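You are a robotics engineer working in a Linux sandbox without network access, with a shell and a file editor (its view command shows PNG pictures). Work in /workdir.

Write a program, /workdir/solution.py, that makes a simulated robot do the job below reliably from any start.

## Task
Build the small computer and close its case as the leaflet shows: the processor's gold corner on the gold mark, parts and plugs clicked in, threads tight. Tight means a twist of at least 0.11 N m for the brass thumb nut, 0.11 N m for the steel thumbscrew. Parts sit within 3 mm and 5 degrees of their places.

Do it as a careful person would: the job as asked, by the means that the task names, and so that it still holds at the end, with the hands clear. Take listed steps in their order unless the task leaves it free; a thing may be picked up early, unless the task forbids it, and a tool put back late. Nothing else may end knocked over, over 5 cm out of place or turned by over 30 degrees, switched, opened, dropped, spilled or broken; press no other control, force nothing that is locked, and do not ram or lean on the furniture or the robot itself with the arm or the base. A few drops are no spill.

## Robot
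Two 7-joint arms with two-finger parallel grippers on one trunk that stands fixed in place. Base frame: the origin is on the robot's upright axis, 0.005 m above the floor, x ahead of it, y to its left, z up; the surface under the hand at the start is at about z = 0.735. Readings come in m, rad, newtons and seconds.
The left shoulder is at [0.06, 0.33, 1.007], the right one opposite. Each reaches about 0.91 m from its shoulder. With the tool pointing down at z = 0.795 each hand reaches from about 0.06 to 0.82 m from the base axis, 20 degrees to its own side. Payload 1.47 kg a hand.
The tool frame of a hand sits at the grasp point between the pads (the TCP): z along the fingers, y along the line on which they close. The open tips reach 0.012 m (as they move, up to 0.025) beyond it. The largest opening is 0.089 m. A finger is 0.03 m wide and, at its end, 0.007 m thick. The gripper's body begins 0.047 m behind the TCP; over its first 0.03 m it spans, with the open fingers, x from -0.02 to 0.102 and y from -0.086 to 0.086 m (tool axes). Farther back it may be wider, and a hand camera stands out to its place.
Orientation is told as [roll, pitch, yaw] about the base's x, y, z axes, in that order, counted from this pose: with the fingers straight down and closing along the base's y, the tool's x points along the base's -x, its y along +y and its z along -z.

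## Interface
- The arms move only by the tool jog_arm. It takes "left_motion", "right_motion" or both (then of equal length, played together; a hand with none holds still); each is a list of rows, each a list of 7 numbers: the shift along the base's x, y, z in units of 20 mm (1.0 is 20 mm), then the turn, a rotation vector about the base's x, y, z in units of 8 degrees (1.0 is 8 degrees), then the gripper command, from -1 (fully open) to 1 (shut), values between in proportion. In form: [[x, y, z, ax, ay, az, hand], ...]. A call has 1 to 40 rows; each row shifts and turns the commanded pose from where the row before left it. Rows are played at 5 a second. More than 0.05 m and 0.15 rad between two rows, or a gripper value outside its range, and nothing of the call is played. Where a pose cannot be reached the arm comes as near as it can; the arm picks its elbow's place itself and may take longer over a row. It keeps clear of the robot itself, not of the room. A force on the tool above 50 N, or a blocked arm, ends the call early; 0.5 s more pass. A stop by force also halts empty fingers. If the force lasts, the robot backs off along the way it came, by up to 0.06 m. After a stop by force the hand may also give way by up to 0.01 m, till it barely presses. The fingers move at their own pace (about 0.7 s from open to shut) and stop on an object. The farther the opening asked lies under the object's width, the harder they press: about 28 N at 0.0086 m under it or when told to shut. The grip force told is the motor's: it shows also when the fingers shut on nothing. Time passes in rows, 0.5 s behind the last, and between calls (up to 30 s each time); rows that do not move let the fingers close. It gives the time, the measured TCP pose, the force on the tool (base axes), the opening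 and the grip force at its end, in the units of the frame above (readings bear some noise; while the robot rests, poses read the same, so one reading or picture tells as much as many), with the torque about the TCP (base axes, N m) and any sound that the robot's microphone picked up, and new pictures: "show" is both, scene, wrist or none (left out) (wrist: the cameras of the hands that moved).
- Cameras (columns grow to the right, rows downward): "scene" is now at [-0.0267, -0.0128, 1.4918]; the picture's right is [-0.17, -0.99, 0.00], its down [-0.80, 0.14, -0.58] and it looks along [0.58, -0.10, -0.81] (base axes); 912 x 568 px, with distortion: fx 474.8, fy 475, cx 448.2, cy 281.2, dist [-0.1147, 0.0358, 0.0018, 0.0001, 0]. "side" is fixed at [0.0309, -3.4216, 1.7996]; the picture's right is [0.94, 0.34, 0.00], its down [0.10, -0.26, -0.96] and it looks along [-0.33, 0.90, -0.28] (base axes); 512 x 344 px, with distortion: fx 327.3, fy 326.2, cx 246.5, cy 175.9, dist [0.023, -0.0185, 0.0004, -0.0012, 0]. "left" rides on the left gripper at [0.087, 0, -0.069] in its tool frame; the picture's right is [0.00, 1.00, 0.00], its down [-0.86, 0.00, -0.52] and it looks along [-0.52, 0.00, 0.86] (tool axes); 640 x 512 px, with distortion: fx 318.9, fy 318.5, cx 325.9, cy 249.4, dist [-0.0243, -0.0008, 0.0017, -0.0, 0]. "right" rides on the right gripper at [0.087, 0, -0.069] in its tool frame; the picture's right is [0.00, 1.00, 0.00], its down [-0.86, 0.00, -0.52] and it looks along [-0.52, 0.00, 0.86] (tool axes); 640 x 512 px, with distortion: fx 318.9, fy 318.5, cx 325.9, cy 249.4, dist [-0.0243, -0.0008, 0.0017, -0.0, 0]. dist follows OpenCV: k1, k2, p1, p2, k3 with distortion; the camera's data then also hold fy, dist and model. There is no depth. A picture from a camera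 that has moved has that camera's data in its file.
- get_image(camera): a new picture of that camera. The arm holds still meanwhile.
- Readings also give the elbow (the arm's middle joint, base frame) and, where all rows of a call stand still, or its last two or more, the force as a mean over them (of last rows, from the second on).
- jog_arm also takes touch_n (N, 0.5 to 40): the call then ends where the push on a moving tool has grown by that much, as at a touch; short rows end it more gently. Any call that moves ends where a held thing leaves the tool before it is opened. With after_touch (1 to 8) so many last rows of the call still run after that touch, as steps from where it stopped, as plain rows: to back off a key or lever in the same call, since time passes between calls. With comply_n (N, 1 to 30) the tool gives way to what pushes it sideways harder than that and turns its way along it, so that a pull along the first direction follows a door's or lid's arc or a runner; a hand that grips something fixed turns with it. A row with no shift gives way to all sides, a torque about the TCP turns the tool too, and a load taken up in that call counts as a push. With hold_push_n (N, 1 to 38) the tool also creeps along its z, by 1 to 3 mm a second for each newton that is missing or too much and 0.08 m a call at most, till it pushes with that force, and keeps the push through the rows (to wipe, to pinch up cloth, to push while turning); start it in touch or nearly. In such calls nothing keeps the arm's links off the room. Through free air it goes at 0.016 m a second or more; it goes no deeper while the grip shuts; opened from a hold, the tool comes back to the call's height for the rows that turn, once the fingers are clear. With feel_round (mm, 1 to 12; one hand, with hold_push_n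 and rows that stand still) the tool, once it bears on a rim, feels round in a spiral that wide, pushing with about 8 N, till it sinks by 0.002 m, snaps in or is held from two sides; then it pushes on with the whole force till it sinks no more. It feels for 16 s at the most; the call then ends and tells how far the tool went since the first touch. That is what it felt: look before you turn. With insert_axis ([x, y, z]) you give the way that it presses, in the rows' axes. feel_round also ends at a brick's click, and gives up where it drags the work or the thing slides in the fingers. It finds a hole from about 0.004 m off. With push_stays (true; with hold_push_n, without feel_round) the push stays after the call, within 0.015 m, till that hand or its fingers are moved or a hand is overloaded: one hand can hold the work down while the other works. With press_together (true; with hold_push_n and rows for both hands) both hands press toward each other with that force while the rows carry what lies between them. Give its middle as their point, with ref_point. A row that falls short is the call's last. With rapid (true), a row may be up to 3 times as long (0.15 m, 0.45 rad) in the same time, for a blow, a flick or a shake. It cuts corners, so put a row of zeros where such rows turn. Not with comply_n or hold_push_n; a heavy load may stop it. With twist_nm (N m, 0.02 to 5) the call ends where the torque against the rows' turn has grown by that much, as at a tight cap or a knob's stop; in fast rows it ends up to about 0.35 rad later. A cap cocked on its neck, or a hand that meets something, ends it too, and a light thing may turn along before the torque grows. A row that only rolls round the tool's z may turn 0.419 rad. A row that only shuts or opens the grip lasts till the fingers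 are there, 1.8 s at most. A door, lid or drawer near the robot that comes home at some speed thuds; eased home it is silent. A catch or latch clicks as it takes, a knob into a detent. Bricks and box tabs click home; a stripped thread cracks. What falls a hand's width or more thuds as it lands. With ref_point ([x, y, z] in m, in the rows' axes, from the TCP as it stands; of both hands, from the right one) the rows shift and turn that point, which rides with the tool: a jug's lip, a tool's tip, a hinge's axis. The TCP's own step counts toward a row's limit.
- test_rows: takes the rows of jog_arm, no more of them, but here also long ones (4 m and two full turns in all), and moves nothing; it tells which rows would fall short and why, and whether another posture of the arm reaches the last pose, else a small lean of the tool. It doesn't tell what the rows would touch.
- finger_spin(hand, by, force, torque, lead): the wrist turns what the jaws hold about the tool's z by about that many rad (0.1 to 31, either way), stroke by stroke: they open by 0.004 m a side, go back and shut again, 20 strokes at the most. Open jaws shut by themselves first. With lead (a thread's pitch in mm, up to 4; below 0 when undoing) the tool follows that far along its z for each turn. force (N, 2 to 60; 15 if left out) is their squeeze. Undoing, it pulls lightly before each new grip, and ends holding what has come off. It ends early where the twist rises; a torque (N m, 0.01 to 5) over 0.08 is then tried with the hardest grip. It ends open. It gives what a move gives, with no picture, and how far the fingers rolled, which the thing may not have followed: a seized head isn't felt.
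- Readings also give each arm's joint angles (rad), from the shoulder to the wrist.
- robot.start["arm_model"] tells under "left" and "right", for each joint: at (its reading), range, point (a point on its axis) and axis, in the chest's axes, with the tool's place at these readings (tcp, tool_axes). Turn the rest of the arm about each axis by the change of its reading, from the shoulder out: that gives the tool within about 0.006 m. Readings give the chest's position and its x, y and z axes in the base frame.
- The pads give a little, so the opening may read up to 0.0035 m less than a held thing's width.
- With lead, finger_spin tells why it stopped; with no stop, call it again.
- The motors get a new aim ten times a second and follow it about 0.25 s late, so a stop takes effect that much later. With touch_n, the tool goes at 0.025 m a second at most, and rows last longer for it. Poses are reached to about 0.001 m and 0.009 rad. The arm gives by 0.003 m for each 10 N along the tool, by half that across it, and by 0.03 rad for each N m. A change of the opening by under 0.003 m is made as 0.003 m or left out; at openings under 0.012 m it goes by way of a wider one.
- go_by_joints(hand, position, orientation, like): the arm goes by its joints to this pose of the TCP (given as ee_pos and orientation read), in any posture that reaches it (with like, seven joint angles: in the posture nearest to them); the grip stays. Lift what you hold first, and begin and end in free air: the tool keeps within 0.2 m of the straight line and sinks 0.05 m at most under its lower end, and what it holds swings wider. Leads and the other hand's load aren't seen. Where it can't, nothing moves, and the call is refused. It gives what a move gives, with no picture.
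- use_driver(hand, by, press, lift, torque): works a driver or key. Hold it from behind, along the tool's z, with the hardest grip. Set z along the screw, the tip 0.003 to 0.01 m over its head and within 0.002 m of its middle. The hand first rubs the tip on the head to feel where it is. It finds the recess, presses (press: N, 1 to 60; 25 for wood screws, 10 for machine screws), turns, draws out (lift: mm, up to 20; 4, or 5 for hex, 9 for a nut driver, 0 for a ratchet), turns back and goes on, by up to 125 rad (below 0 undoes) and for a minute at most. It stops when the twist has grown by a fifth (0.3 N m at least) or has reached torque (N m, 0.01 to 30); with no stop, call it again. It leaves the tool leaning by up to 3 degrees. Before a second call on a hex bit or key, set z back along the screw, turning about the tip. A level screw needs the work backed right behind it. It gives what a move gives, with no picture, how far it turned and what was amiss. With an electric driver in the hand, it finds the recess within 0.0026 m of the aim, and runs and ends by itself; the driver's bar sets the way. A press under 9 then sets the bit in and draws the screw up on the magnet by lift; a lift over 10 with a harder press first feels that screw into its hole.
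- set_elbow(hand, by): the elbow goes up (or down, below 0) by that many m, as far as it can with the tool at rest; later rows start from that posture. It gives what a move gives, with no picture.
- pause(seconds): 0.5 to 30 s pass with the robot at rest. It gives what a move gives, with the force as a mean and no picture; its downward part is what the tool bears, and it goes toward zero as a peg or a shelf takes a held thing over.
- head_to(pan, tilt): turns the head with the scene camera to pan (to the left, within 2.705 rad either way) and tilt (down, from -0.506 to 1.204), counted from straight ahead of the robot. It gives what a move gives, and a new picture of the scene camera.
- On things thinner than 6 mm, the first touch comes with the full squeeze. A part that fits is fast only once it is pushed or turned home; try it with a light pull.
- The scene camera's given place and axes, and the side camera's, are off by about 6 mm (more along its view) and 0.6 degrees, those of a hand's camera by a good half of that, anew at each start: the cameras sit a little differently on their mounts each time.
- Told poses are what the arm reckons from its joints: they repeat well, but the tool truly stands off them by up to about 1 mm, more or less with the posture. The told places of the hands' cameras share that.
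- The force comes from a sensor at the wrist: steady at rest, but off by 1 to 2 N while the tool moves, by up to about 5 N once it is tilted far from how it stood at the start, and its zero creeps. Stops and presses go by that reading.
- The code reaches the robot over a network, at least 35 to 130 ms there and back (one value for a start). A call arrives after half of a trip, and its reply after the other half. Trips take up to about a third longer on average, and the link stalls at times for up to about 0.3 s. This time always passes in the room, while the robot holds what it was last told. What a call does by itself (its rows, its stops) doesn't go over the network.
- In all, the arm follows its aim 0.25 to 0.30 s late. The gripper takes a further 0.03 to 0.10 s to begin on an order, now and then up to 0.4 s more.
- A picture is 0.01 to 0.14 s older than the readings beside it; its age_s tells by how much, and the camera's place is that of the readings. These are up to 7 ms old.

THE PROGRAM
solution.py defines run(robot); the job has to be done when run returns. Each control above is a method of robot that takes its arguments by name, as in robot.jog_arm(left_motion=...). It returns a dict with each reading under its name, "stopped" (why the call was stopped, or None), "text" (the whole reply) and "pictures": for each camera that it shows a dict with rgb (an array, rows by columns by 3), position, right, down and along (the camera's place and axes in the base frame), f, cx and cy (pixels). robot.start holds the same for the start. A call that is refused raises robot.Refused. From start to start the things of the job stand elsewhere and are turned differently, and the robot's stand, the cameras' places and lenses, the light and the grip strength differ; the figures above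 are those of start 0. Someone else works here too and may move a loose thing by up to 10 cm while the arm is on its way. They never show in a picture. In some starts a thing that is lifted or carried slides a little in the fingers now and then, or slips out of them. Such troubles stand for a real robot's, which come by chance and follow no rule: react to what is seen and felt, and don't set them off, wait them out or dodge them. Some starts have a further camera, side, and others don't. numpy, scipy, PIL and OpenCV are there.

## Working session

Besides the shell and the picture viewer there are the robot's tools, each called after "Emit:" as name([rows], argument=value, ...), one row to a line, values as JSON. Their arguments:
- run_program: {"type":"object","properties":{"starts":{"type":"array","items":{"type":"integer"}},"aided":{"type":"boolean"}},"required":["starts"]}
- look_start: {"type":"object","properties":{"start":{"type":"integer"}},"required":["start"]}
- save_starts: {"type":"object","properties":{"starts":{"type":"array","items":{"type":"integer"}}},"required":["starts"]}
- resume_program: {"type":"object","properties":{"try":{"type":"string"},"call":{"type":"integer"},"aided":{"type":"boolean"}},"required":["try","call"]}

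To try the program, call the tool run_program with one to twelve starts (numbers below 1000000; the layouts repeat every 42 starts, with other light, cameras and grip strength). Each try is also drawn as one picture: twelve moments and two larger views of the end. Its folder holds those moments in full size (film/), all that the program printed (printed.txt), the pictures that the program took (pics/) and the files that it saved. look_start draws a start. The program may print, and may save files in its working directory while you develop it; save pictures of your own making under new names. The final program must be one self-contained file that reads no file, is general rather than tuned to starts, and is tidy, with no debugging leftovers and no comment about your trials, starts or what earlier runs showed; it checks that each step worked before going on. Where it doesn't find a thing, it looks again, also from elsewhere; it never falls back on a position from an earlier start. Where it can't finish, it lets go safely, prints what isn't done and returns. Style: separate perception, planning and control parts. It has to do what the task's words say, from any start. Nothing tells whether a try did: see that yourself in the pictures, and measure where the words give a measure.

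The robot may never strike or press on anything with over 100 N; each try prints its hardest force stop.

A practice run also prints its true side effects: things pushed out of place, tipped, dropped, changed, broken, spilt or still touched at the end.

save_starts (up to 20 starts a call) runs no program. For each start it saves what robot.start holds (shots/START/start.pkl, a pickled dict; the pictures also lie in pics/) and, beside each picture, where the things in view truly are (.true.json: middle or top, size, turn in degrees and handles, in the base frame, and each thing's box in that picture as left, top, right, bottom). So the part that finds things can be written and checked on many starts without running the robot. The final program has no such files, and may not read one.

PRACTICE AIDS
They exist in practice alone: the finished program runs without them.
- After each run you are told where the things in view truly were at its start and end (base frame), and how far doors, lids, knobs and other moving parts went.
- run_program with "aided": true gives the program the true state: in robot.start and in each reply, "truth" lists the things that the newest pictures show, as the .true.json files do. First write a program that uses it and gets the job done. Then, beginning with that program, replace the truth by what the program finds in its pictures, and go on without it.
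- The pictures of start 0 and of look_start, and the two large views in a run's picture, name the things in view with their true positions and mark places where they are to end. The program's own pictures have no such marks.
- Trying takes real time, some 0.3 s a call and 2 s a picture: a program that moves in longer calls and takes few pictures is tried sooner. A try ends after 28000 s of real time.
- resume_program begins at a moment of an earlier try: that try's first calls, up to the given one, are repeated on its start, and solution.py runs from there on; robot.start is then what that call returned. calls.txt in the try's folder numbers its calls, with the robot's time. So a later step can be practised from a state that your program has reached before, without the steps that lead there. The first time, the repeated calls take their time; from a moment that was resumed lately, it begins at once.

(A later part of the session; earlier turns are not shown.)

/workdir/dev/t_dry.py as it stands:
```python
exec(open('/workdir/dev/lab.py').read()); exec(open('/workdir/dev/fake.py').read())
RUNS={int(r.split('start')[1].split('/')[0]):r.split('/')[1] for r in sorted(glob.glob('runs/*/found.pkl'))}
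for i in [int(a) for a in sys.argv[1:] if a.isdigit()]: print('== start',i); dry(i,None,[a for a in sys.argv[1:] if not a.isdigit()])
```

```bash
cd /workdir && ls && wc -l src/*.py dev/*.py && cat build.sh && cat dev/dry.sh && cat dev/exp.py
```

```text
build.sh
dev
known
old
pics
runs
shots
solution.py
src
start0
   115 src/a_geometry.py
   146 src/b_solids.py
    34 src/c0_gripper.py
   102 src/c1_shapes.py
   121 src/c2_parts.py
   209 src/d_vision.py
   128 src/e_detect.py
   198 src/f_scene.py
    90 src/k_kinematics.py
   116 src/m_paths.py
   303 src/n_grasps.py
   157 src/r_hand.py
   426 src/s_skills.py
    28 src/t_job.py
    74 dev/ba.py
    20 dev/base0.py
    65 dev/case2.py
    89 dev/collect1.py
    43 dev/collect2.py
    19 dev/devlog.py
    33 dev/exp.py
    52 dev/fake.py
    20 dev/fits.py
    29 dev/lab.py
    13 dev/map.py
    41 dev/meas.py
     9 dev/refan.py
     4 dev/rep.py
     6 dev/sum_survey.py
     3 dev/t_dry.py
    31 dev/t_fan.py
    12 dev/t_grips.py
    16 dev/t_room.py
    19 dev/t_spots.py
    14 dev/t_survey.py
    32 dev/tools.py
    37 dev/tune.py
    35 dev/tune_parts.py
     9 dev/views.py
    21 dev/x_stiff.py
  2919 total
#!/bin/bash
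# usage: build.sh [dev-main.py] ; FINAL=1 strips #DEV lines
cd /workdir
python3 - "$@" <<'P'
import sys,glob,os
parts=[open(f).read().rstrip('\n') for f in sorted(glob.glob('src/*.py'))]
if os.environ.get('FINAL'):
    text='\n'.join(l for l in '\n\n\n'.join(parts).split('\n') if not l.endswith('#DEV'))+'\n'
else:
    text='\n\n\n'.join(parts+[open(f).read() for f in ['dev/devlog.py']+sys.argv[1:]])
open('solution.py','w').write(text); compile(text,'solution.py','exec')
P
#!/bin/bash
cd /workdir; export OMP_NUM_THREADS=1 OPENBLAS_NUM_THREADS=1
python3 dev/t_dry.py "$@" 2>&1 | tee /tmp/dry_$1.out | grep -vE "^      #|over seat|down\?|clicked|pressed|started|centre by|RESULT|FELT|top at|cpu" | sed 's/\[[^]]*\]//g' | tr -d '\n' | sed 's/PART/\n/g; s/== /\n==/g; s/  */ /g' | grep -E "==|pick|FAILED" | cut -c1-${W:-190}
ONLY=['cell','plug']; ATTEMPTS=2; SKIP=True
def run(robot):
    B=Builder(robot); known='/workdir/known/%s.pkl'%os.getcwd().split('start')[-1]
    if SKIP and os.path.exists(known):
        M,F=pickle.load(open(known,'rb'))
        for h in B.hands: h.mount[:]=M[h.side]
        for t,T in zip(B.scene.things,F): t.T=T
    else:
        B.survey(); pickle.dump(({h.side:h.mount for h in B.hands},[t.T for t in B.scene.things]),open(known,'wb'))
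        pickle.dump(({h.side:h.mount for h in B.hands},B.scene.case.T),open('cal.pkl','wb')); pickle.dump([t.T for t in B.scene.things],open('found.pkl','wb'))
    pickle.dump({k:v for k,v in robot.start.items() if k!='pictures'},open(known.replace('.pkl','_start.pkl'),'wb'))
    log('survey cpu',time.process_time()); N=int(os.getcwd().split('start')[-1])
    for part in B.scene.parts:
        if ONLY and not any(o in part.name for o in ONLY): continue
        TAG[0]=part.name.replace(' ','-'); log('PART',part.name,'cpu %.0f'%time.process_time()); before(B,part,N)
        try: persist(B.install,part)
        except Stuck as x: print('STUCK',part.name); [B.look(h) for h in B.hands]; return
        except Exception as x:
            print('FAILED',part.name,repr(x)[:80]); log('GAVE UP',traceback.format_exc())
            for h in B.hands:
                if h.part:
                    B.look(h)
                    if part.meeting is not None: return
                    try: persist(B.set_aside,h)
                    except Failed: h.let_go(h.width+0.01); h.jog([shift(z=0.05)@h.aim]); part.T=None
    persist(B.stand_clear); log('END cpu',time.process_time())
def before(B,part,N):
    global CELL_ROLLS
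    B.__dict__.pop('press',None)
    if part.shape is CELL and N%3==0:
        CELL_ROLLS=[-20*DEG]*2+[5*DEG]*12+[20*DEG]*20; n=[0]; roll=B.roll; press=B.press
        def r(*a): n[0]+=1; log('  ROLL',n[0]); roll(*a)
        B.roll=r; B.press=lambda h,z,f,m:press(h,z,f,m if n[0]>1 else 7)
```

```bash
cd /workdir && cat src/c2_parts.py src/n_grasps.py
```

```text
@dataclass(eq=False)
class Grip:
    """A pose of the tool in a part's frame, the part's width between the pads, and the side that the tool slants in from."""
    T: np.ndarray
    width: float
    cost: float = 0.0
    slant: tuple = (0, 0, 0)

    def backed(self, distance):
        return shift(*distance * unit(self.slant - self.T[:3, 2])) @ self.T


@dataclass(eq=False)
class Thing:
    name: str
    shape: Shape
    tilts: tuple = ((0, 0),)
    T: np.ndarray = None

    def __post_init__(self):
        self.bounds = self.shape.bounds()
        self.middle, self.size = self.bounds.centre[0], self.bounds.radius[0]

    @property
    def placed(self):
        return self.shape.at(self.T)

    def rests(self):
        """The poses in which it lies on a level: tipped about x, then y, by each pair of degrees in `tilts`."""
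        poses = [turn(Y * about_y * DEG) @ turn(X * about_x * DEG) for about_x, about_y in self.tilts]
        return [shift(z=-self.shape.at(T).corners()[:, 2].min()) @ T for T in poses]


@dataclass(eq=False)
class Part(Thing):
    seat: np.ndarray = None      # where it belongs, in the case's frame
    depth: float = 0.0           # how far above its seat it meets the rim
    drop: float = 0.0            # how far above its seat the fingers may have to let it go
    rest: float = 0.0            # how far above its seat it rests until it is clicked in or screwed down
    most: float = 42             # the hardest push that is tried for its click, in newtons
    pitch: float = 0.0           # of its thread, in mm
    twins: tuple = (np.eye(4),)  # the turns that leave it looking the same
    grips: tuple = ()            # grips that can seat it
    spare_grips: tuple = ()      # grips that can only lift it
    presses: tuple = ()          # ways of setting the finger tips on its top
    home: tuple = None           # the name of the thing that holds it, and its pose there
    origin: tuple = None         # the home that it was taken from, and may have slipped back into
    meeting: np.ndarray = None   # for a plug on its lead: where it changes hands, in the case's frame
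    detour: tuple = None         # for a plug: by how many mm its way bends, to clear the case and keep the lead slack
    astray: bool = False         # whether it has left the place where it was last seen
    seated: bool = False

    @property
    def clicks(self):
        return self.rest > 0 and not self.pitch


def pinch(tips, along, closing, width, cost=0.0, slant=(0, 0, 0)):
    """The two grips, one for each side of the camera, that put the finger tips at a point (mm)."""
    tcp = np.array(tips) * MM - along * tip_reach(width * MM)
    return [Grip(facing(along, side * np.cross(closing, along), tcp), width * MM, cost, slant) for side in (1, -1)]


def top_pinch(tips, closing, width, slant=(0, 0, 0)):
    """Grips from straight above, and leaning ones that let the arm reach further."""
    ways = [(-Z, 0)] + [(unit(side * np.cross(closing, Z) - Z), 0.4) for side in (-0.4, 0.4)]
    return [grip for along, cost in ways for grip in pinch(tips + (8 + 3 * cost) * Z + 8 * along, along, closing, width, cost, slant)]


def turns(count, axis=Z, height=0):
    return [shift_mm(z=height) @ turn(axis * 2 * np.pi * k / count) @ shift_mm(z=-height) for k in range(count)]


FAN_TURNS = [face @ side for face in turns(2) for side in turns(4, X, 30)]


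def parts_in_order():
    """The parts in the order of the leaflet."""
    upright, overturned, on_sides = (0, 0), (180, 0), ((90, 0), (-90, 0))
    processor = Part("processor", PROCESSOR, (upright, overturned), seat=shift_mm(-2.8, 54, 21.7), depth=3.2 * MM, drop=1.6 * MM,
                     grips=pinch((0, 0, 2.0), -Z, Y, 38) + pinch((0, 0, 2.0), -Z, X, 38), home=("tray", shift_mm(z=16)))
    cooler = Part("cooler", COOLER, (upright, overturned, (90, 0)), seat=shift_mm(-3, 53.8, 27), depth=12.2 * MM, twins=turns(2),
                  grips=top_pinch(24 * Z, Y, 58) + pinch((0, 0, 24), -Z, X, 58, 0.3))
    nuts = [Part(f"{name} thumb nut", NUT, ((0, 82.7), overturned), seat=shift_mm(x, y, 29.7), depth=10.9 * MM, rest=5 * MM, pitch=0.7,
                 twins=turns(12), grips=pinch((0, 0, 39.5), -Z, Y, 18) + pinch((6.5, 0, 43), -bearing(180, 15), Y, 18, 1),
                 spare_grips=pinch((3, 0, 18), X, Y, 8) + pinch((2.5, 0, 2), bearing(0, 97.3), Y, 8, 0.3) + pinch((5, 0, 52), X, Y, 18, 0.3))
            for name, (x, y) in zip(("rear", "front"), STUD_PLACES)]
    cell = Part("clock cell", CELL, ((0, 90),), seat=shift_mm(-86, 77, 15.5), depth=8.2 * MM, rest=3.5 * MM, most=27, twins=turns(2),
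                grips=pinch((0, 0, 11.5), -Z, X, 3.2) + pinch((0, 0, 15), -Z, X, 3.2, 1), home=("tray", shift_mm(0, -57, 4)))
    sink = Part("heat sink", HEAT_SINK, (upright, overturned, (90, 0), (0, 90)), seat=shift_mm(-60, 130, 17), depth=3.3 * MM, rest=1.5 * MM,
                twins=turns(2), grips=pinch((0, 0, 8), -Z, Y, 32) + pinch((0, 0, 8), -Z, X, 32, 0.1), presses=pinch((0, 0, 19.7), -Z, X, 0))
    memory = [Part(f"{name} memory module", MEMORY, on_sides, seat=shift_mm(-2.7, y + 0.5, 15.3), depth=18.2 * MM, rest=3.7 * MM,
                   grips=top_pinch(19 * Z, Y, 6.8), presses=pinch((0, 0, 34), -Z, X, 0) + pinch((0, 0, 34), -Z, Y, 0),
                   home=("card holder", shift_mm(0, place, 4.5)))
              for name, y, place in (("left", 2, 25), ("right", -22, 63))]
    cards = [Part(name, shape, on_sides, seat=shift_mm(62, y, 16), depth=8.3 * MM, rest=1.5 * MM, grips=pinch((-2, 0, 48), -Z, Y, 1.6),
                  presses=pinch((-2, 0, 64.3), -Z, X, 0), home=("card holder", shift_mm(0, place, 4.5)))
             for name, shape, y, place in (("sound card", SOUND_CARD, 111, -60), ("network card", NETWORK_CARD, 151, -14))]
    fan = Part("case fan", FAN, ((0, -90), upright), seat=shift_mm(99, 28, 50), depth=24 * MM, rest=1.5 * MM,
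               grips=[grip for x, z, lean in ((-13, 45, 5), (-11, 43, 17), (-9, 42, 30))
                      for grip in pinch((x, 0, z), -bearing(180, lean), Y, 60, lean / 60)],
               spare_grips=[Grip(way @ grip.T, grip.width) for way in FAN_TURNS for grip in pinch((-2, 0, 24), -X, Y, 60)],
               presses=pinch((-4, 0, 60), -Z, Y, 0) + pinch((-3, 0, 61), -bearing(180, 10), X, 0))
    plugs = [Part(name, shape, seat=shift_mm(x, y, 17.3), depth=9.4 * MM, rest=3.7 * MM, grips=grips, spare_grips=spare_grips,
                  presses=pinch((-20.5, 0, 29.3), -Z, Y, 0), home=("case", shift_mm(place, -159, height) @ turn(X * -90 * DEG)),
                  meeting=shift_mm(0.85 * x - 3, -115, 67) @ turn(X * -55 * DEG), detour=(12, 0, 1) if x < 0 else (3, 0, 6))
             for name, shape, x, y, place, height, grips, spare_grips in (
                 ("data plug", DATA_PLUG, -60, -50, 6.5, 49.3, top_pinch((-10, 0, 19), Y, 8.3, -0.7 * X), pinch((0, 2.2, 0), Y, X, 15.7)),
                 ("power plug", POWER_PLUG, 22.2, -48.6, 57, 50.7, top_pinch((-4, 0, 14), Y, 10.6, -0.7 * X), pinch((31, 3.3, 14.6), Y, Z, 29.3)))]
    disks = [Part(f"{name} disk", DISK, ((0, 90),), seat=shift_mm(x, y, 11.8), depth=36.2 * MM, rest=1.5 * MM, twins=turns(2),
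                  grips=top_pinch(78 * Z, X, 7), presses=pinch((0, 0, 100), -Z, Y, 0), home=("disk holder", shift_mm(place, 0, 5)))
             for name, (x, y), place in zip(("rear", "middle", "front"), BAY_PLACES, (-40, 0, 40))]
    hood = Part("hood", HOOD, seat=shift_mm(0, 0.5, 5), depth=118 * MM, grips=top_pinch((-10, 0, 128), X, 17.4))
    screws = [Part(f"{name} thumbscrew", SCREW, ((0, 90), (0, 59), overturned), seat=shift_mm(x, y, 115), depth=8.3 * MM, rest=4.5 * MM,
                   pitch=0.8, twins=turns(12),
                   grips=[grip for x, z, lean, cost in ((0, 13.5, 0, 0), (0, 17.3, 0, 0.2), (0, 18.5, 0, 0.8), (6.5, 18, 26, 1), (6.5, 20.5, 26, 1.5))
                          for grip in pinch((x, 0, z), -bearing(180, lean), Y, 18, cost)],
                   spare_grips=pinch((6, 0, 0.3), X, Y, 18) + pinch((4, 0, 26), X, Y, 18) + pinch((0, 0, 7), Z, Y, 3.5)
                   + pinch((4, 0, -8.7), X, Y, 3.5) + pinch((10, 0, 20), bearing(0, 121), Y, 18))
              for name, (x, y) in zip(("left", "right"), SCREW_PLACES)]
    return [processor, cooler, *nuts, cell, sink, *memory, *cards, fan, *plugs, *disks, hood, *screws]
APPROACH = 0.055
HOVER = 0.008
HAND_OVER_COST, SET_ASIDE_COST = 3.0, 11.0
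CRAMPED_COST = 9.0
STROKE = 1.6  # rad of one turning stroke on a thread
HOOD_LIFT, HOOD_TURNING_PLACE = 0.14, (0.56, -0.33)
GIVING_SLACK, TAKING_SLACK = 0.012, 0.018


@dataclass(eq=False)
class Stance:
    """How a hand stands to a part, and the opening that leaves its fingers room there."""
    hand: "Hand"
    grip: Grip
    twin: np.ndarray
    opening: float
    cost: float
    later: list = ()

    def tool(self, part_pose, back=0.0):
        return part_pose @ self.twin @ self.grip.backed(back)


def cheapest(stances):
    return min((stance for stance in stances if np.isfinite(stance.cost)), key=lambda stance: stance.cost, default=None)


def backward(T, distance):
    return T @ shift(z=-distance)


def upward(T, distance):
    return shift(z=1.3 * distance) @ T


def finger_room(poses, width, scenery):
    """The opening for a grip that passes through some tool poses, and a cost that grows as the room shrinks."""
    scenery = scenery[np.linalg.norm(scenery.centre - poses[0][:3, 3], axis=1) < scenery.radius + 0.3]

    def free(opening, nudge=np.eye(4)):
        return all(gripper_shape(min(opening, WIDEST)).at(nudge @ T).clearance(scenery, 0.002) > 0.2 * MM for T in poses)

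    slacks = list(itertools.takewhile(lambda slack: free(width + slack), np.array((0, 3, 5, 8, 12, 18, 26)) * MM))
    if len(slacks) < 2:
        return WIDEST, np.inf
    sideways = unit(np.cross(poses[0][:3, 1], Z))
    blocked = sum(not free(width + slacks[-1] / 2, shift(*sideways * step * MM)) for step in (-4, -1.5, 1.5, 4))
    return min(width + min(slacks[-1], MM + 0.65 * slacks[-1]), WIDEST), 0.15 * (7 - len(slacks)) ** 2 + 0.5 * blocked ** 2


def waists(part):
    """Places where a part as it lies has two opposite faces side by side: the middle, the way across and the width."""
    shape, up, found = part.shape[part.shape.hard], part.T[2, :3], {}
    for i in np.argsort(-np.prod(shape.half, 1))[:3]:
        R, half, centre = shape.R[i], shape.half[i], shape.centre[i]
        closings = list(R.T)
        if shape.round[i]:
            level = unit(np.cross(R[:, 2], up + 0.01 * R[:, 0]))
            closings[:2] = axis_rotations(R[:, 2], np.array((0, -12, 12, -24, 24, -60, 60, 90)) * DEG) @ level
        top, along = centre + up * (0.999 - shape[[i]].cast(centre + up, -up[None])[0]), R[:, half.argmax()] * half.max()
        places = [centre, top] + [centre + share * along for share in (-0.7, 0.7) if half.max() > 0.012]
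        for closing, place in itertools.product((way for way in closings if abs(way @ up) < 0.55), places):
            (near, _, facing_near), (far, _, facing_far) = (shape.cast(place + side * closing, -side * closing[None]) for side in (1, -1))
            if min(facing_near[0] @ closing, -facing_far[0] @ closing) > 0.98 and 2 - near[0] - far[0] < WIDEST - 0.01:
                middle = place + closing * (far - near) / 2
                found[tuple(np.r_[middle * 400, np.abs(closing) * 20, closing @ up * 20].round())] = middle, closing, 2 - near[0] - far[0]
    return found.values()


def loose_grips(part, scenery):
    """Grips from above that have room on a part as it lies, with the deepest bite for each way of standing to it."""
    up = part.T[2, :3]
    scenery = scenery[np.linalg.norm(scenery.centre - part.T[:3, 3], axis=1) < scenery.radius + 0.25].at(inverse(part.T))
    for (middle, closing, width), lean, aside in itertools.product(waists(part), (0, -0.45, 0.45), (0, -12, 12)):
        along = unit(closing * (closing @ up) - up + lean * np.cross(closing, up))
        lever = np.linalg.norm(np.cross(middle - part.middle, up))
        for bite in (14, 8, 4, 2.5, 1.5):
            tips = middle / MM + bite * along + aside * np.cross(closing, along)
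            grips = [grip for grip in pinch(tips, along, closing, round(width / MM, 1), 3 / min(bite, 15 - abs(aside)) + 30 * lever + abs(lean))
                     if all(gripper_shape(grip.width + slack).at(grip.T).clearance(scenery, 0.002) > 0.2 * MM for slack in (3 * MM, 0))]
            if grips and gripper_shape(grips[0].width + 1.5 * MM).at(grips[0].T).clearance(part.shape, 0.002) > 0.5 * MM:
                yield from grips
                break


@functools.lru_cache(200)
def second_grips(part, grip):
    """The grips that have room on a part beside a first one: each with its twin, its opening and that room."""
    def swept(width, slack):
        opened = gripper_shape(min(width + slack, WIDEST))
        return Shape.join([gripper_shape(width), opened, opened.at(shift(z=-0.025))])

    holding, found = swept(grip.width, GIVING_SLACK).at(grip.T), []
    for new in (*part.grips, *part.spare_grips):
        taking = swept(new.width, TAKING_SLACK).at(new.T)
        for twin in (twin for twin in part.twins if (twin @ new.T)[:3, 2] @ grip.T[:3, 2] < 0.3):
            room = taking.at(twin).clearance(holding, 0.005)
            if room > 0.3 * MM:
                found.append((new, twin, min(new.width + TAKING_SLACK, WIDEST), room))
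    return found


class Planner:
    """Chooses grips, viewpoints and routes for the hands as they stand in the scene."""

    def __init__(self, scene, hands):
        self.scene, self.hands = scene, hands
        self.failures = []  # the hands and tool poses at which a step went wrong
        self.parked = {hand: Reach(hand.kinematics, scene.obstacles()).posture([self.parking(hand)])[0] for hand in hands}

    @staticmethod
    def parking(hand):
        return facing(-Z, X, (0.4, 0.34 if hand.side == "left" else -0.43, 1.13))

    def partner(self, hand):
        return self.hands[hand is self.hands[0]]

    def reach(self, hand, partner_joints=None, without=None, hands_meet=False, load=None):
        partner = self.partner(hand)
        places, radii = Reach(partner.kinematics, None, load=partner.load).balls(partner.joints if partner_joints is None else partner_joints)
        count = len(partner.kinematics.ball_radii if hands_meet else radii)
        return Reach(hand.kinematics, self.scene.obstacles(hand.part, without), (places[:, :count], radii[:count]), load or hand.load)

    def route(self, hand, poses):
        """Postures that lead to above the first pose, in a posture that suits them all; None if there are none."""
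        reach = self.reach(hand, hands_meet=bool(self.partner(hand).part))
        joints, cost = reach.posture([reach.above(poses[0]), *poses], hand.joints)
        return self.reach(hand).route(hand.joints, joints) if np.isfinite(cost) else None

    def carrying(self, part, start, end):
        """The poses through which a plug or the hood is carried straight; none for parts that swing with the arm."""
        if part.meeting is not None:
            return [shift(*self.scene.case.T[:3, :3] @ part.detour * MM) @ halfway(start, end), end]
        if part is not self.scene.hood:
            return []
        height, yaw = self.scene.level + HOOD_LIFT, wrap(yaw_of(end) - yaw_of(start))
        turning = [flat_pose(*HOOD_TURNING_PLACE, height, yaw_of(start) + angle) for angle in np.linspace(0, yaw, 6)]
        nearer = shift(*self.scene.case.T[:3, 0] * min(0, 0.62 - start[0, 3])) @ start
        return [shift(z=0.04) @ start] + [shift(z=height - T[2, 3]) @ T for T in (nearer, *turning, end)] + [end]

    def stances(self, part, part_pose, hand, grip, way_out, carried=(), twins=None):
        """A stance for each twin of a part at a pose; `way_out` gives the tool's pose before or after."""
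        scenery = self.scene.finger_obstacles(part)
        load = None if grip in part.presses else part.bounds.at(inverse(grip.T))
        reach = self.reach(hand, self.parked[self.partner(hand)], part, load=load)
        for twin in twins or part.twins:
            T, *later = (pose @ twin @ grip.T for pose in (part_pose, *carried))
            if T[2, 2] < -0.3:
                opening, cost = finger_room([T, way_out(T, 0.02), way_out(T, APPROACH), *later], grip.width, scenery)
                if np.isfinite(cost):
                    cost += reach.posture([reach.above(way_out(T, APPROACH)), T, *later])[1]
                    cost += sum(1 + (gap(T, tool)[1] < 0.1) for other, tool in self.failures if other is hand and gap(T, tool)[0] < 0.06)
                    yield Stance(hand, grip, twin, opening, cost + 0.1 * grip.cost, later)

    def seating(self, part, hand, grip):
        """The best stance for setting a part into its seat with a grip."""
        if part.pitch and (grip.T[2, 2] > -0.87 or abs(grip.T[2, 1]) > 0.1):
            return None
        seat = self.scene.case.T @ shift(z=part.drop) @ part.seat
        further = [seat @ turn(-Z * STROKE * share) for share in (0.5, 1) if part.pitch]
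        if part.meeting is not None and not hand.part:
            further = self.carrying(part, seat, self.scene.case.T @ part.meeting)
        return cheapest(self.stances(part, seat, hand, grip, upward, further))

    def pressing(self, part):
        """The best stance for pressing on the top of a part that rests in its seat."""
        return cheapest(stance for hand, grip in itertools.product(self.hands, part.presses)
                        for stance in self.stances(part, self.scene.case.T @ part.seat, hand, grip, upward))

    def free_place(self, hand):
        """A tool pose at which the held part touches the bench in a free place, or None."""
        part, scene = hand.part, self.scene
        spots = apply(scene.case.T, [(x, y, 0.02) for x in np.arange(-0.17, 0.16, 0.03) for y in np.arange(-0.5, 0.52, 0.03)])
        room = scene.scenery(part, scene.bench).distance(spots) - part.size
        attitudes = [hand.aim] * int(hand.aim[2, 2] < -0.7) + [facing(-Z, bearing(yaw)) for yaw in (0, -90, 90)]
        for spot in spots[np.argsort(0.05 * np.linalg.norm(spots - hand.aim[:3, 3], axis=1) - np.minimum(room, 0.06))[:40]]:
            for attitude in attitudes:
                lying = pose(attitude[:3, :3], spot) @ inverse(hand.grip.T)
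                lowest = Shape.join([part.shape, gripper_shape(hand.grip.width).at(hand.grip.T)]).at(lying).corners()[:, 2].min()
                lying = shift(z=scene.level - lowest) @ lying
                if cheapest(self.stances(part, shift(z=0.002) @ lying, hand, hand.grip, upward, twins=part.twins[:1])):
                    return lying @ hand.grip.T
        return None

    def takings(self, part, giver, grip, costs):
        """The stances in which the other hand can take a part from a grip, with the costs from there on."""
        taker = self.partner(giver)
        if part.meeting is not None and giver.side == "left":
            return []
        return [Stance(taker, new, twin, opening, HAND_OVER_COST + new.cost + costs[taker, new] - 50 * room)
                for new, twin, opening, room in second_grips(part, grip) if np.isfinite(costs[taker, new])]

    def costs_to_seat(self, part):
        """For each hand and grip, the cost of getting the part seated from there, by hand-overs if need be."""
        costs = {}
        for hand, grip in itertools.product(self.hands, (*part.grips, *part.spare_grips)):
            seating = self.seating(part, hand, grip) if grip in part.grips else None
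            costs[hand, grip] = seating.cost if seating else np.inf
        for _ in range(2 if part.spare_grips else 0):
            costs = {key: min([cost, *(stance.cost for stance in self.takings(part, *key, costs))]) for key, cost in costs.items()}
        return costs

    def picking(self, part, costs):
        """The stance in which to pick a part up: with its own grips if they have room, else with any that has."""
        def rate(options, twins=None):
            for hand, grip, cost in options:
                for stance in self.stances(part, part.T, hand, grip, backward, carried, twins) if np.isfinite(cost) else ():
                    stance.cost += grip.cost + cost + 3 * abs(stance.tool(part.T)[2, 1])
                    yield stance

        def onward(hand, grip):
            ways = [self.seating(part, hand, grip), *self.takings(part, hand, grip, costs)]
            return min([SET_ASIDE_COST, *(way.cost + 1 for way in ways if way)])

        carried = self.carrying(part, part.T, self.scene.case.T @ (part.seat if part.meeting is None else part.meeting))
        stances = list(rate((*key, cost) for key, cost in costs.items()))
        if not carried and not any(stance.cost < CRAMPED_COST - 1 for stance in stances):
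            scenery = self.scene.finger_obstacles(part)
            grips = sorted(loose_grips(part, scenery), key=lambda grip: grip.cost + finger_room([part.T @ grip.T], grip.width, scenery)[1])
            stances += rate(((hand, grip, onward(hand, grip)) for grip in grips[:40] for hand in self.hands), part.twins[:1])
        return cheapest(stances)

    def picking_cost(self, part, hood_pose):
        """What it would cost to pick a part up and seat it if the hood stood at that pose."""
        hood = self.scene.hood
        hood.T, actual = hood_pose, hood.T
        stance, hood.T = self.picking(part, self.costs_to_seat(part)), actual
        return stance.cost if stance else np.inf

    def hood_removal(self):
        """The stance for taking the hood to a free place well to the right of the case."""
        hood, scenery = self.scene.hood, self.scene.scenery(self.scene.hood, self.scene.bench)
        places = [self.scene.case.T @ flat_pose(x, y, 0, yaw * DEG)
                  for x, y, yaw in itertools.product((0, 0.05, -0.05, 0.1, 0.16), (-0.43, -0.47, -0.39), (-90, 90))]
        free = [shift(z=0.012) @ T for T in places if HOOD[:1].at(T).clearance(scenery) > 0.015]
        return cheapest(stance for T in free[:6] for grip in hood.grips
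                        for stance in self.stances(hood, hood.T, self.hands[1], grip, backward, self.carrying(hood, hood.T, T)))

    def way_up(self, hand):
        """The pose above a hand at which it is clear of everything: drawn toward the shoulder if it is out of reach."""
        reach, inward = self.reach(hand), unit((hand.kinematics.shoulder - hand.aim[:3, 3]) * (1, 1, 0))
        poses = (reach.above(shift(*inward * distance) @ hand.aim) for distance in (0, 0.015, 0.03, 0.06))
        return next((T for T in poses if len(hand.kinematics.postures(T))), hand.aim)

    def meeting(self, giver, taking):
        """The pose at which a part is best handed over, and its cost."""
        if giver.part.meeting is not None:
            return self.scene.case.T @ giver.part.meeting, 0
        given, taken = giver.grip.T, taking.tool(np.eye(4))
        across = unit(given[:3, 2] - taken[:3, 2])
        spread = facing(across, given[:3, 2] + taken[:3, 2] + 0.01 * given[:3, 0], giver.part.middle)
        toward_taker = -Y if giver.side == "left" else Y
        alone, best = self.reach(giver, self.parked[taking.hand]), (None, np.inf)
        alone.other_balls = None
        rolls = (0, -35, 35) if given[:3, 2] @ taken[:3, 2] > -0.9 else (0, -90, 90, 180)
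        for (y, surcharge), yaw, roll in itertools.product(((0.2, 0), (0.08, 0.3)), (0, -35, 35), rolls):
            T = shift(*apply(self.scene.case.T, (-0.05, y, 0.06))) @ turn(Z * yaw * DEG) @ turn(Y * roll * DEG) \
                @ facing(toward_taker, -Z) @ inverse(spread)
            T = max((alone.above(T @ tool) @ inverse(tool) for tool in (given, taken)), key=lambda raised: raised[2, 3])
            joints, cost = alone.posture([T @ given, T @ given @ shift(z=-APPROACH)], giver.joints)
            if cost + surcharge < best[1]:
                beside = self.reach(taking.hand, joints, giver.part, hands_meet=True)
                cost += surcharge + 4 * (T[2, 3] - self.scene.level) + beside.posture([T @ taken @ shift(z=-2 * APPROACH), T @ taken])[1]
                best = min(best, (T, cost), key=lambda option: option[1])
        return best

    def route_to_see(self, hand, target, sights):
        """A route to the first of some sights of a target (direction, distance, camera sides) that the hand can get to."""
        partner = self.partner(hand)
        raised = Reach(partner.kinematics, self.scene.obstacles()).posture([shift(z=0.04) @ partner.aim], partner.joints, 20)[0]
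        reach = self.reach(hand, None if raised is None else np.array([partner.joints, raised]))
        for direction, distance, sides in sights:
            poses = [T for T in (tool_to_see(target, direction, distance, side) for side in sides) if reach.hand_room(T) > 0.022]
            joints, cost, T = min(((*reach.posture([T], hand.joints), T) for T in poses), key=lambda option: option[1], default=(0, np.inf, 0))
            if cost < 1.3 and reach.room(joints).min() > 0.018:
                route = reach.route(hand.joints, joints)
                if route:
                    return route
        return []

    def route_to_watch(self, holder):
        """A route to where the other hand's camera best tells where a held part is."""
        part, hand = holder.part, self.partner(holder)
        foot = part.T @ shift(z=part.depth / 2)
        scenery = Shape.join([self.scene.scenery(part), gripper_shape(holder.width).at(holder.T)])
        target, nearest = apply(part.T, part.middle * (1, 1, 0.5)), 0.19 + part.size

        def information(camera):
            edges = Edges(View.imagined(camera), part.placed, scenery, 3 + 30 * part.size)
            J = edges.jacobian(foot) * np.repeat((MM, DEG), 3) * edges.weight[:, None]
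            return J.T @ J

        def doubt(direction):
            variances = np.diag(np.linalg.inv(known + information(facing(-direction, Z, target + direction * nearest))))
            crossing = max(0, (unit(holder.kinematics.shoulder - target) - unit(hand.kinematics.shoulder - target)) @ direction)
            return variances @ (1, 1, 0.3, 0.1, 0.1, 0) * (1 + 6 * crossing)

        known = information(holder.T @ CAMERA_ON_TOOL) + np.eye(6)
        directions = [bearing(azimuth, tilt) for azimuth in range(0, 360, 30) for tilt in (40, 58)]
        sights = [(value * (nearest + further) ** 2, direction, nearest + further)
                  for direction, value in zip(directions, map(doubt, directions)) for further in (0, 0.04, 0.09)]
        return self.route_to_see(hand, target, [(direction, distance, [side * unit(np.cross(Z, direction)) - Z for side in (0, -1, 1, -9, 9)])
                                                for _, direction, distance in sorted(sights, key=lambda sight: sight[0])])
```

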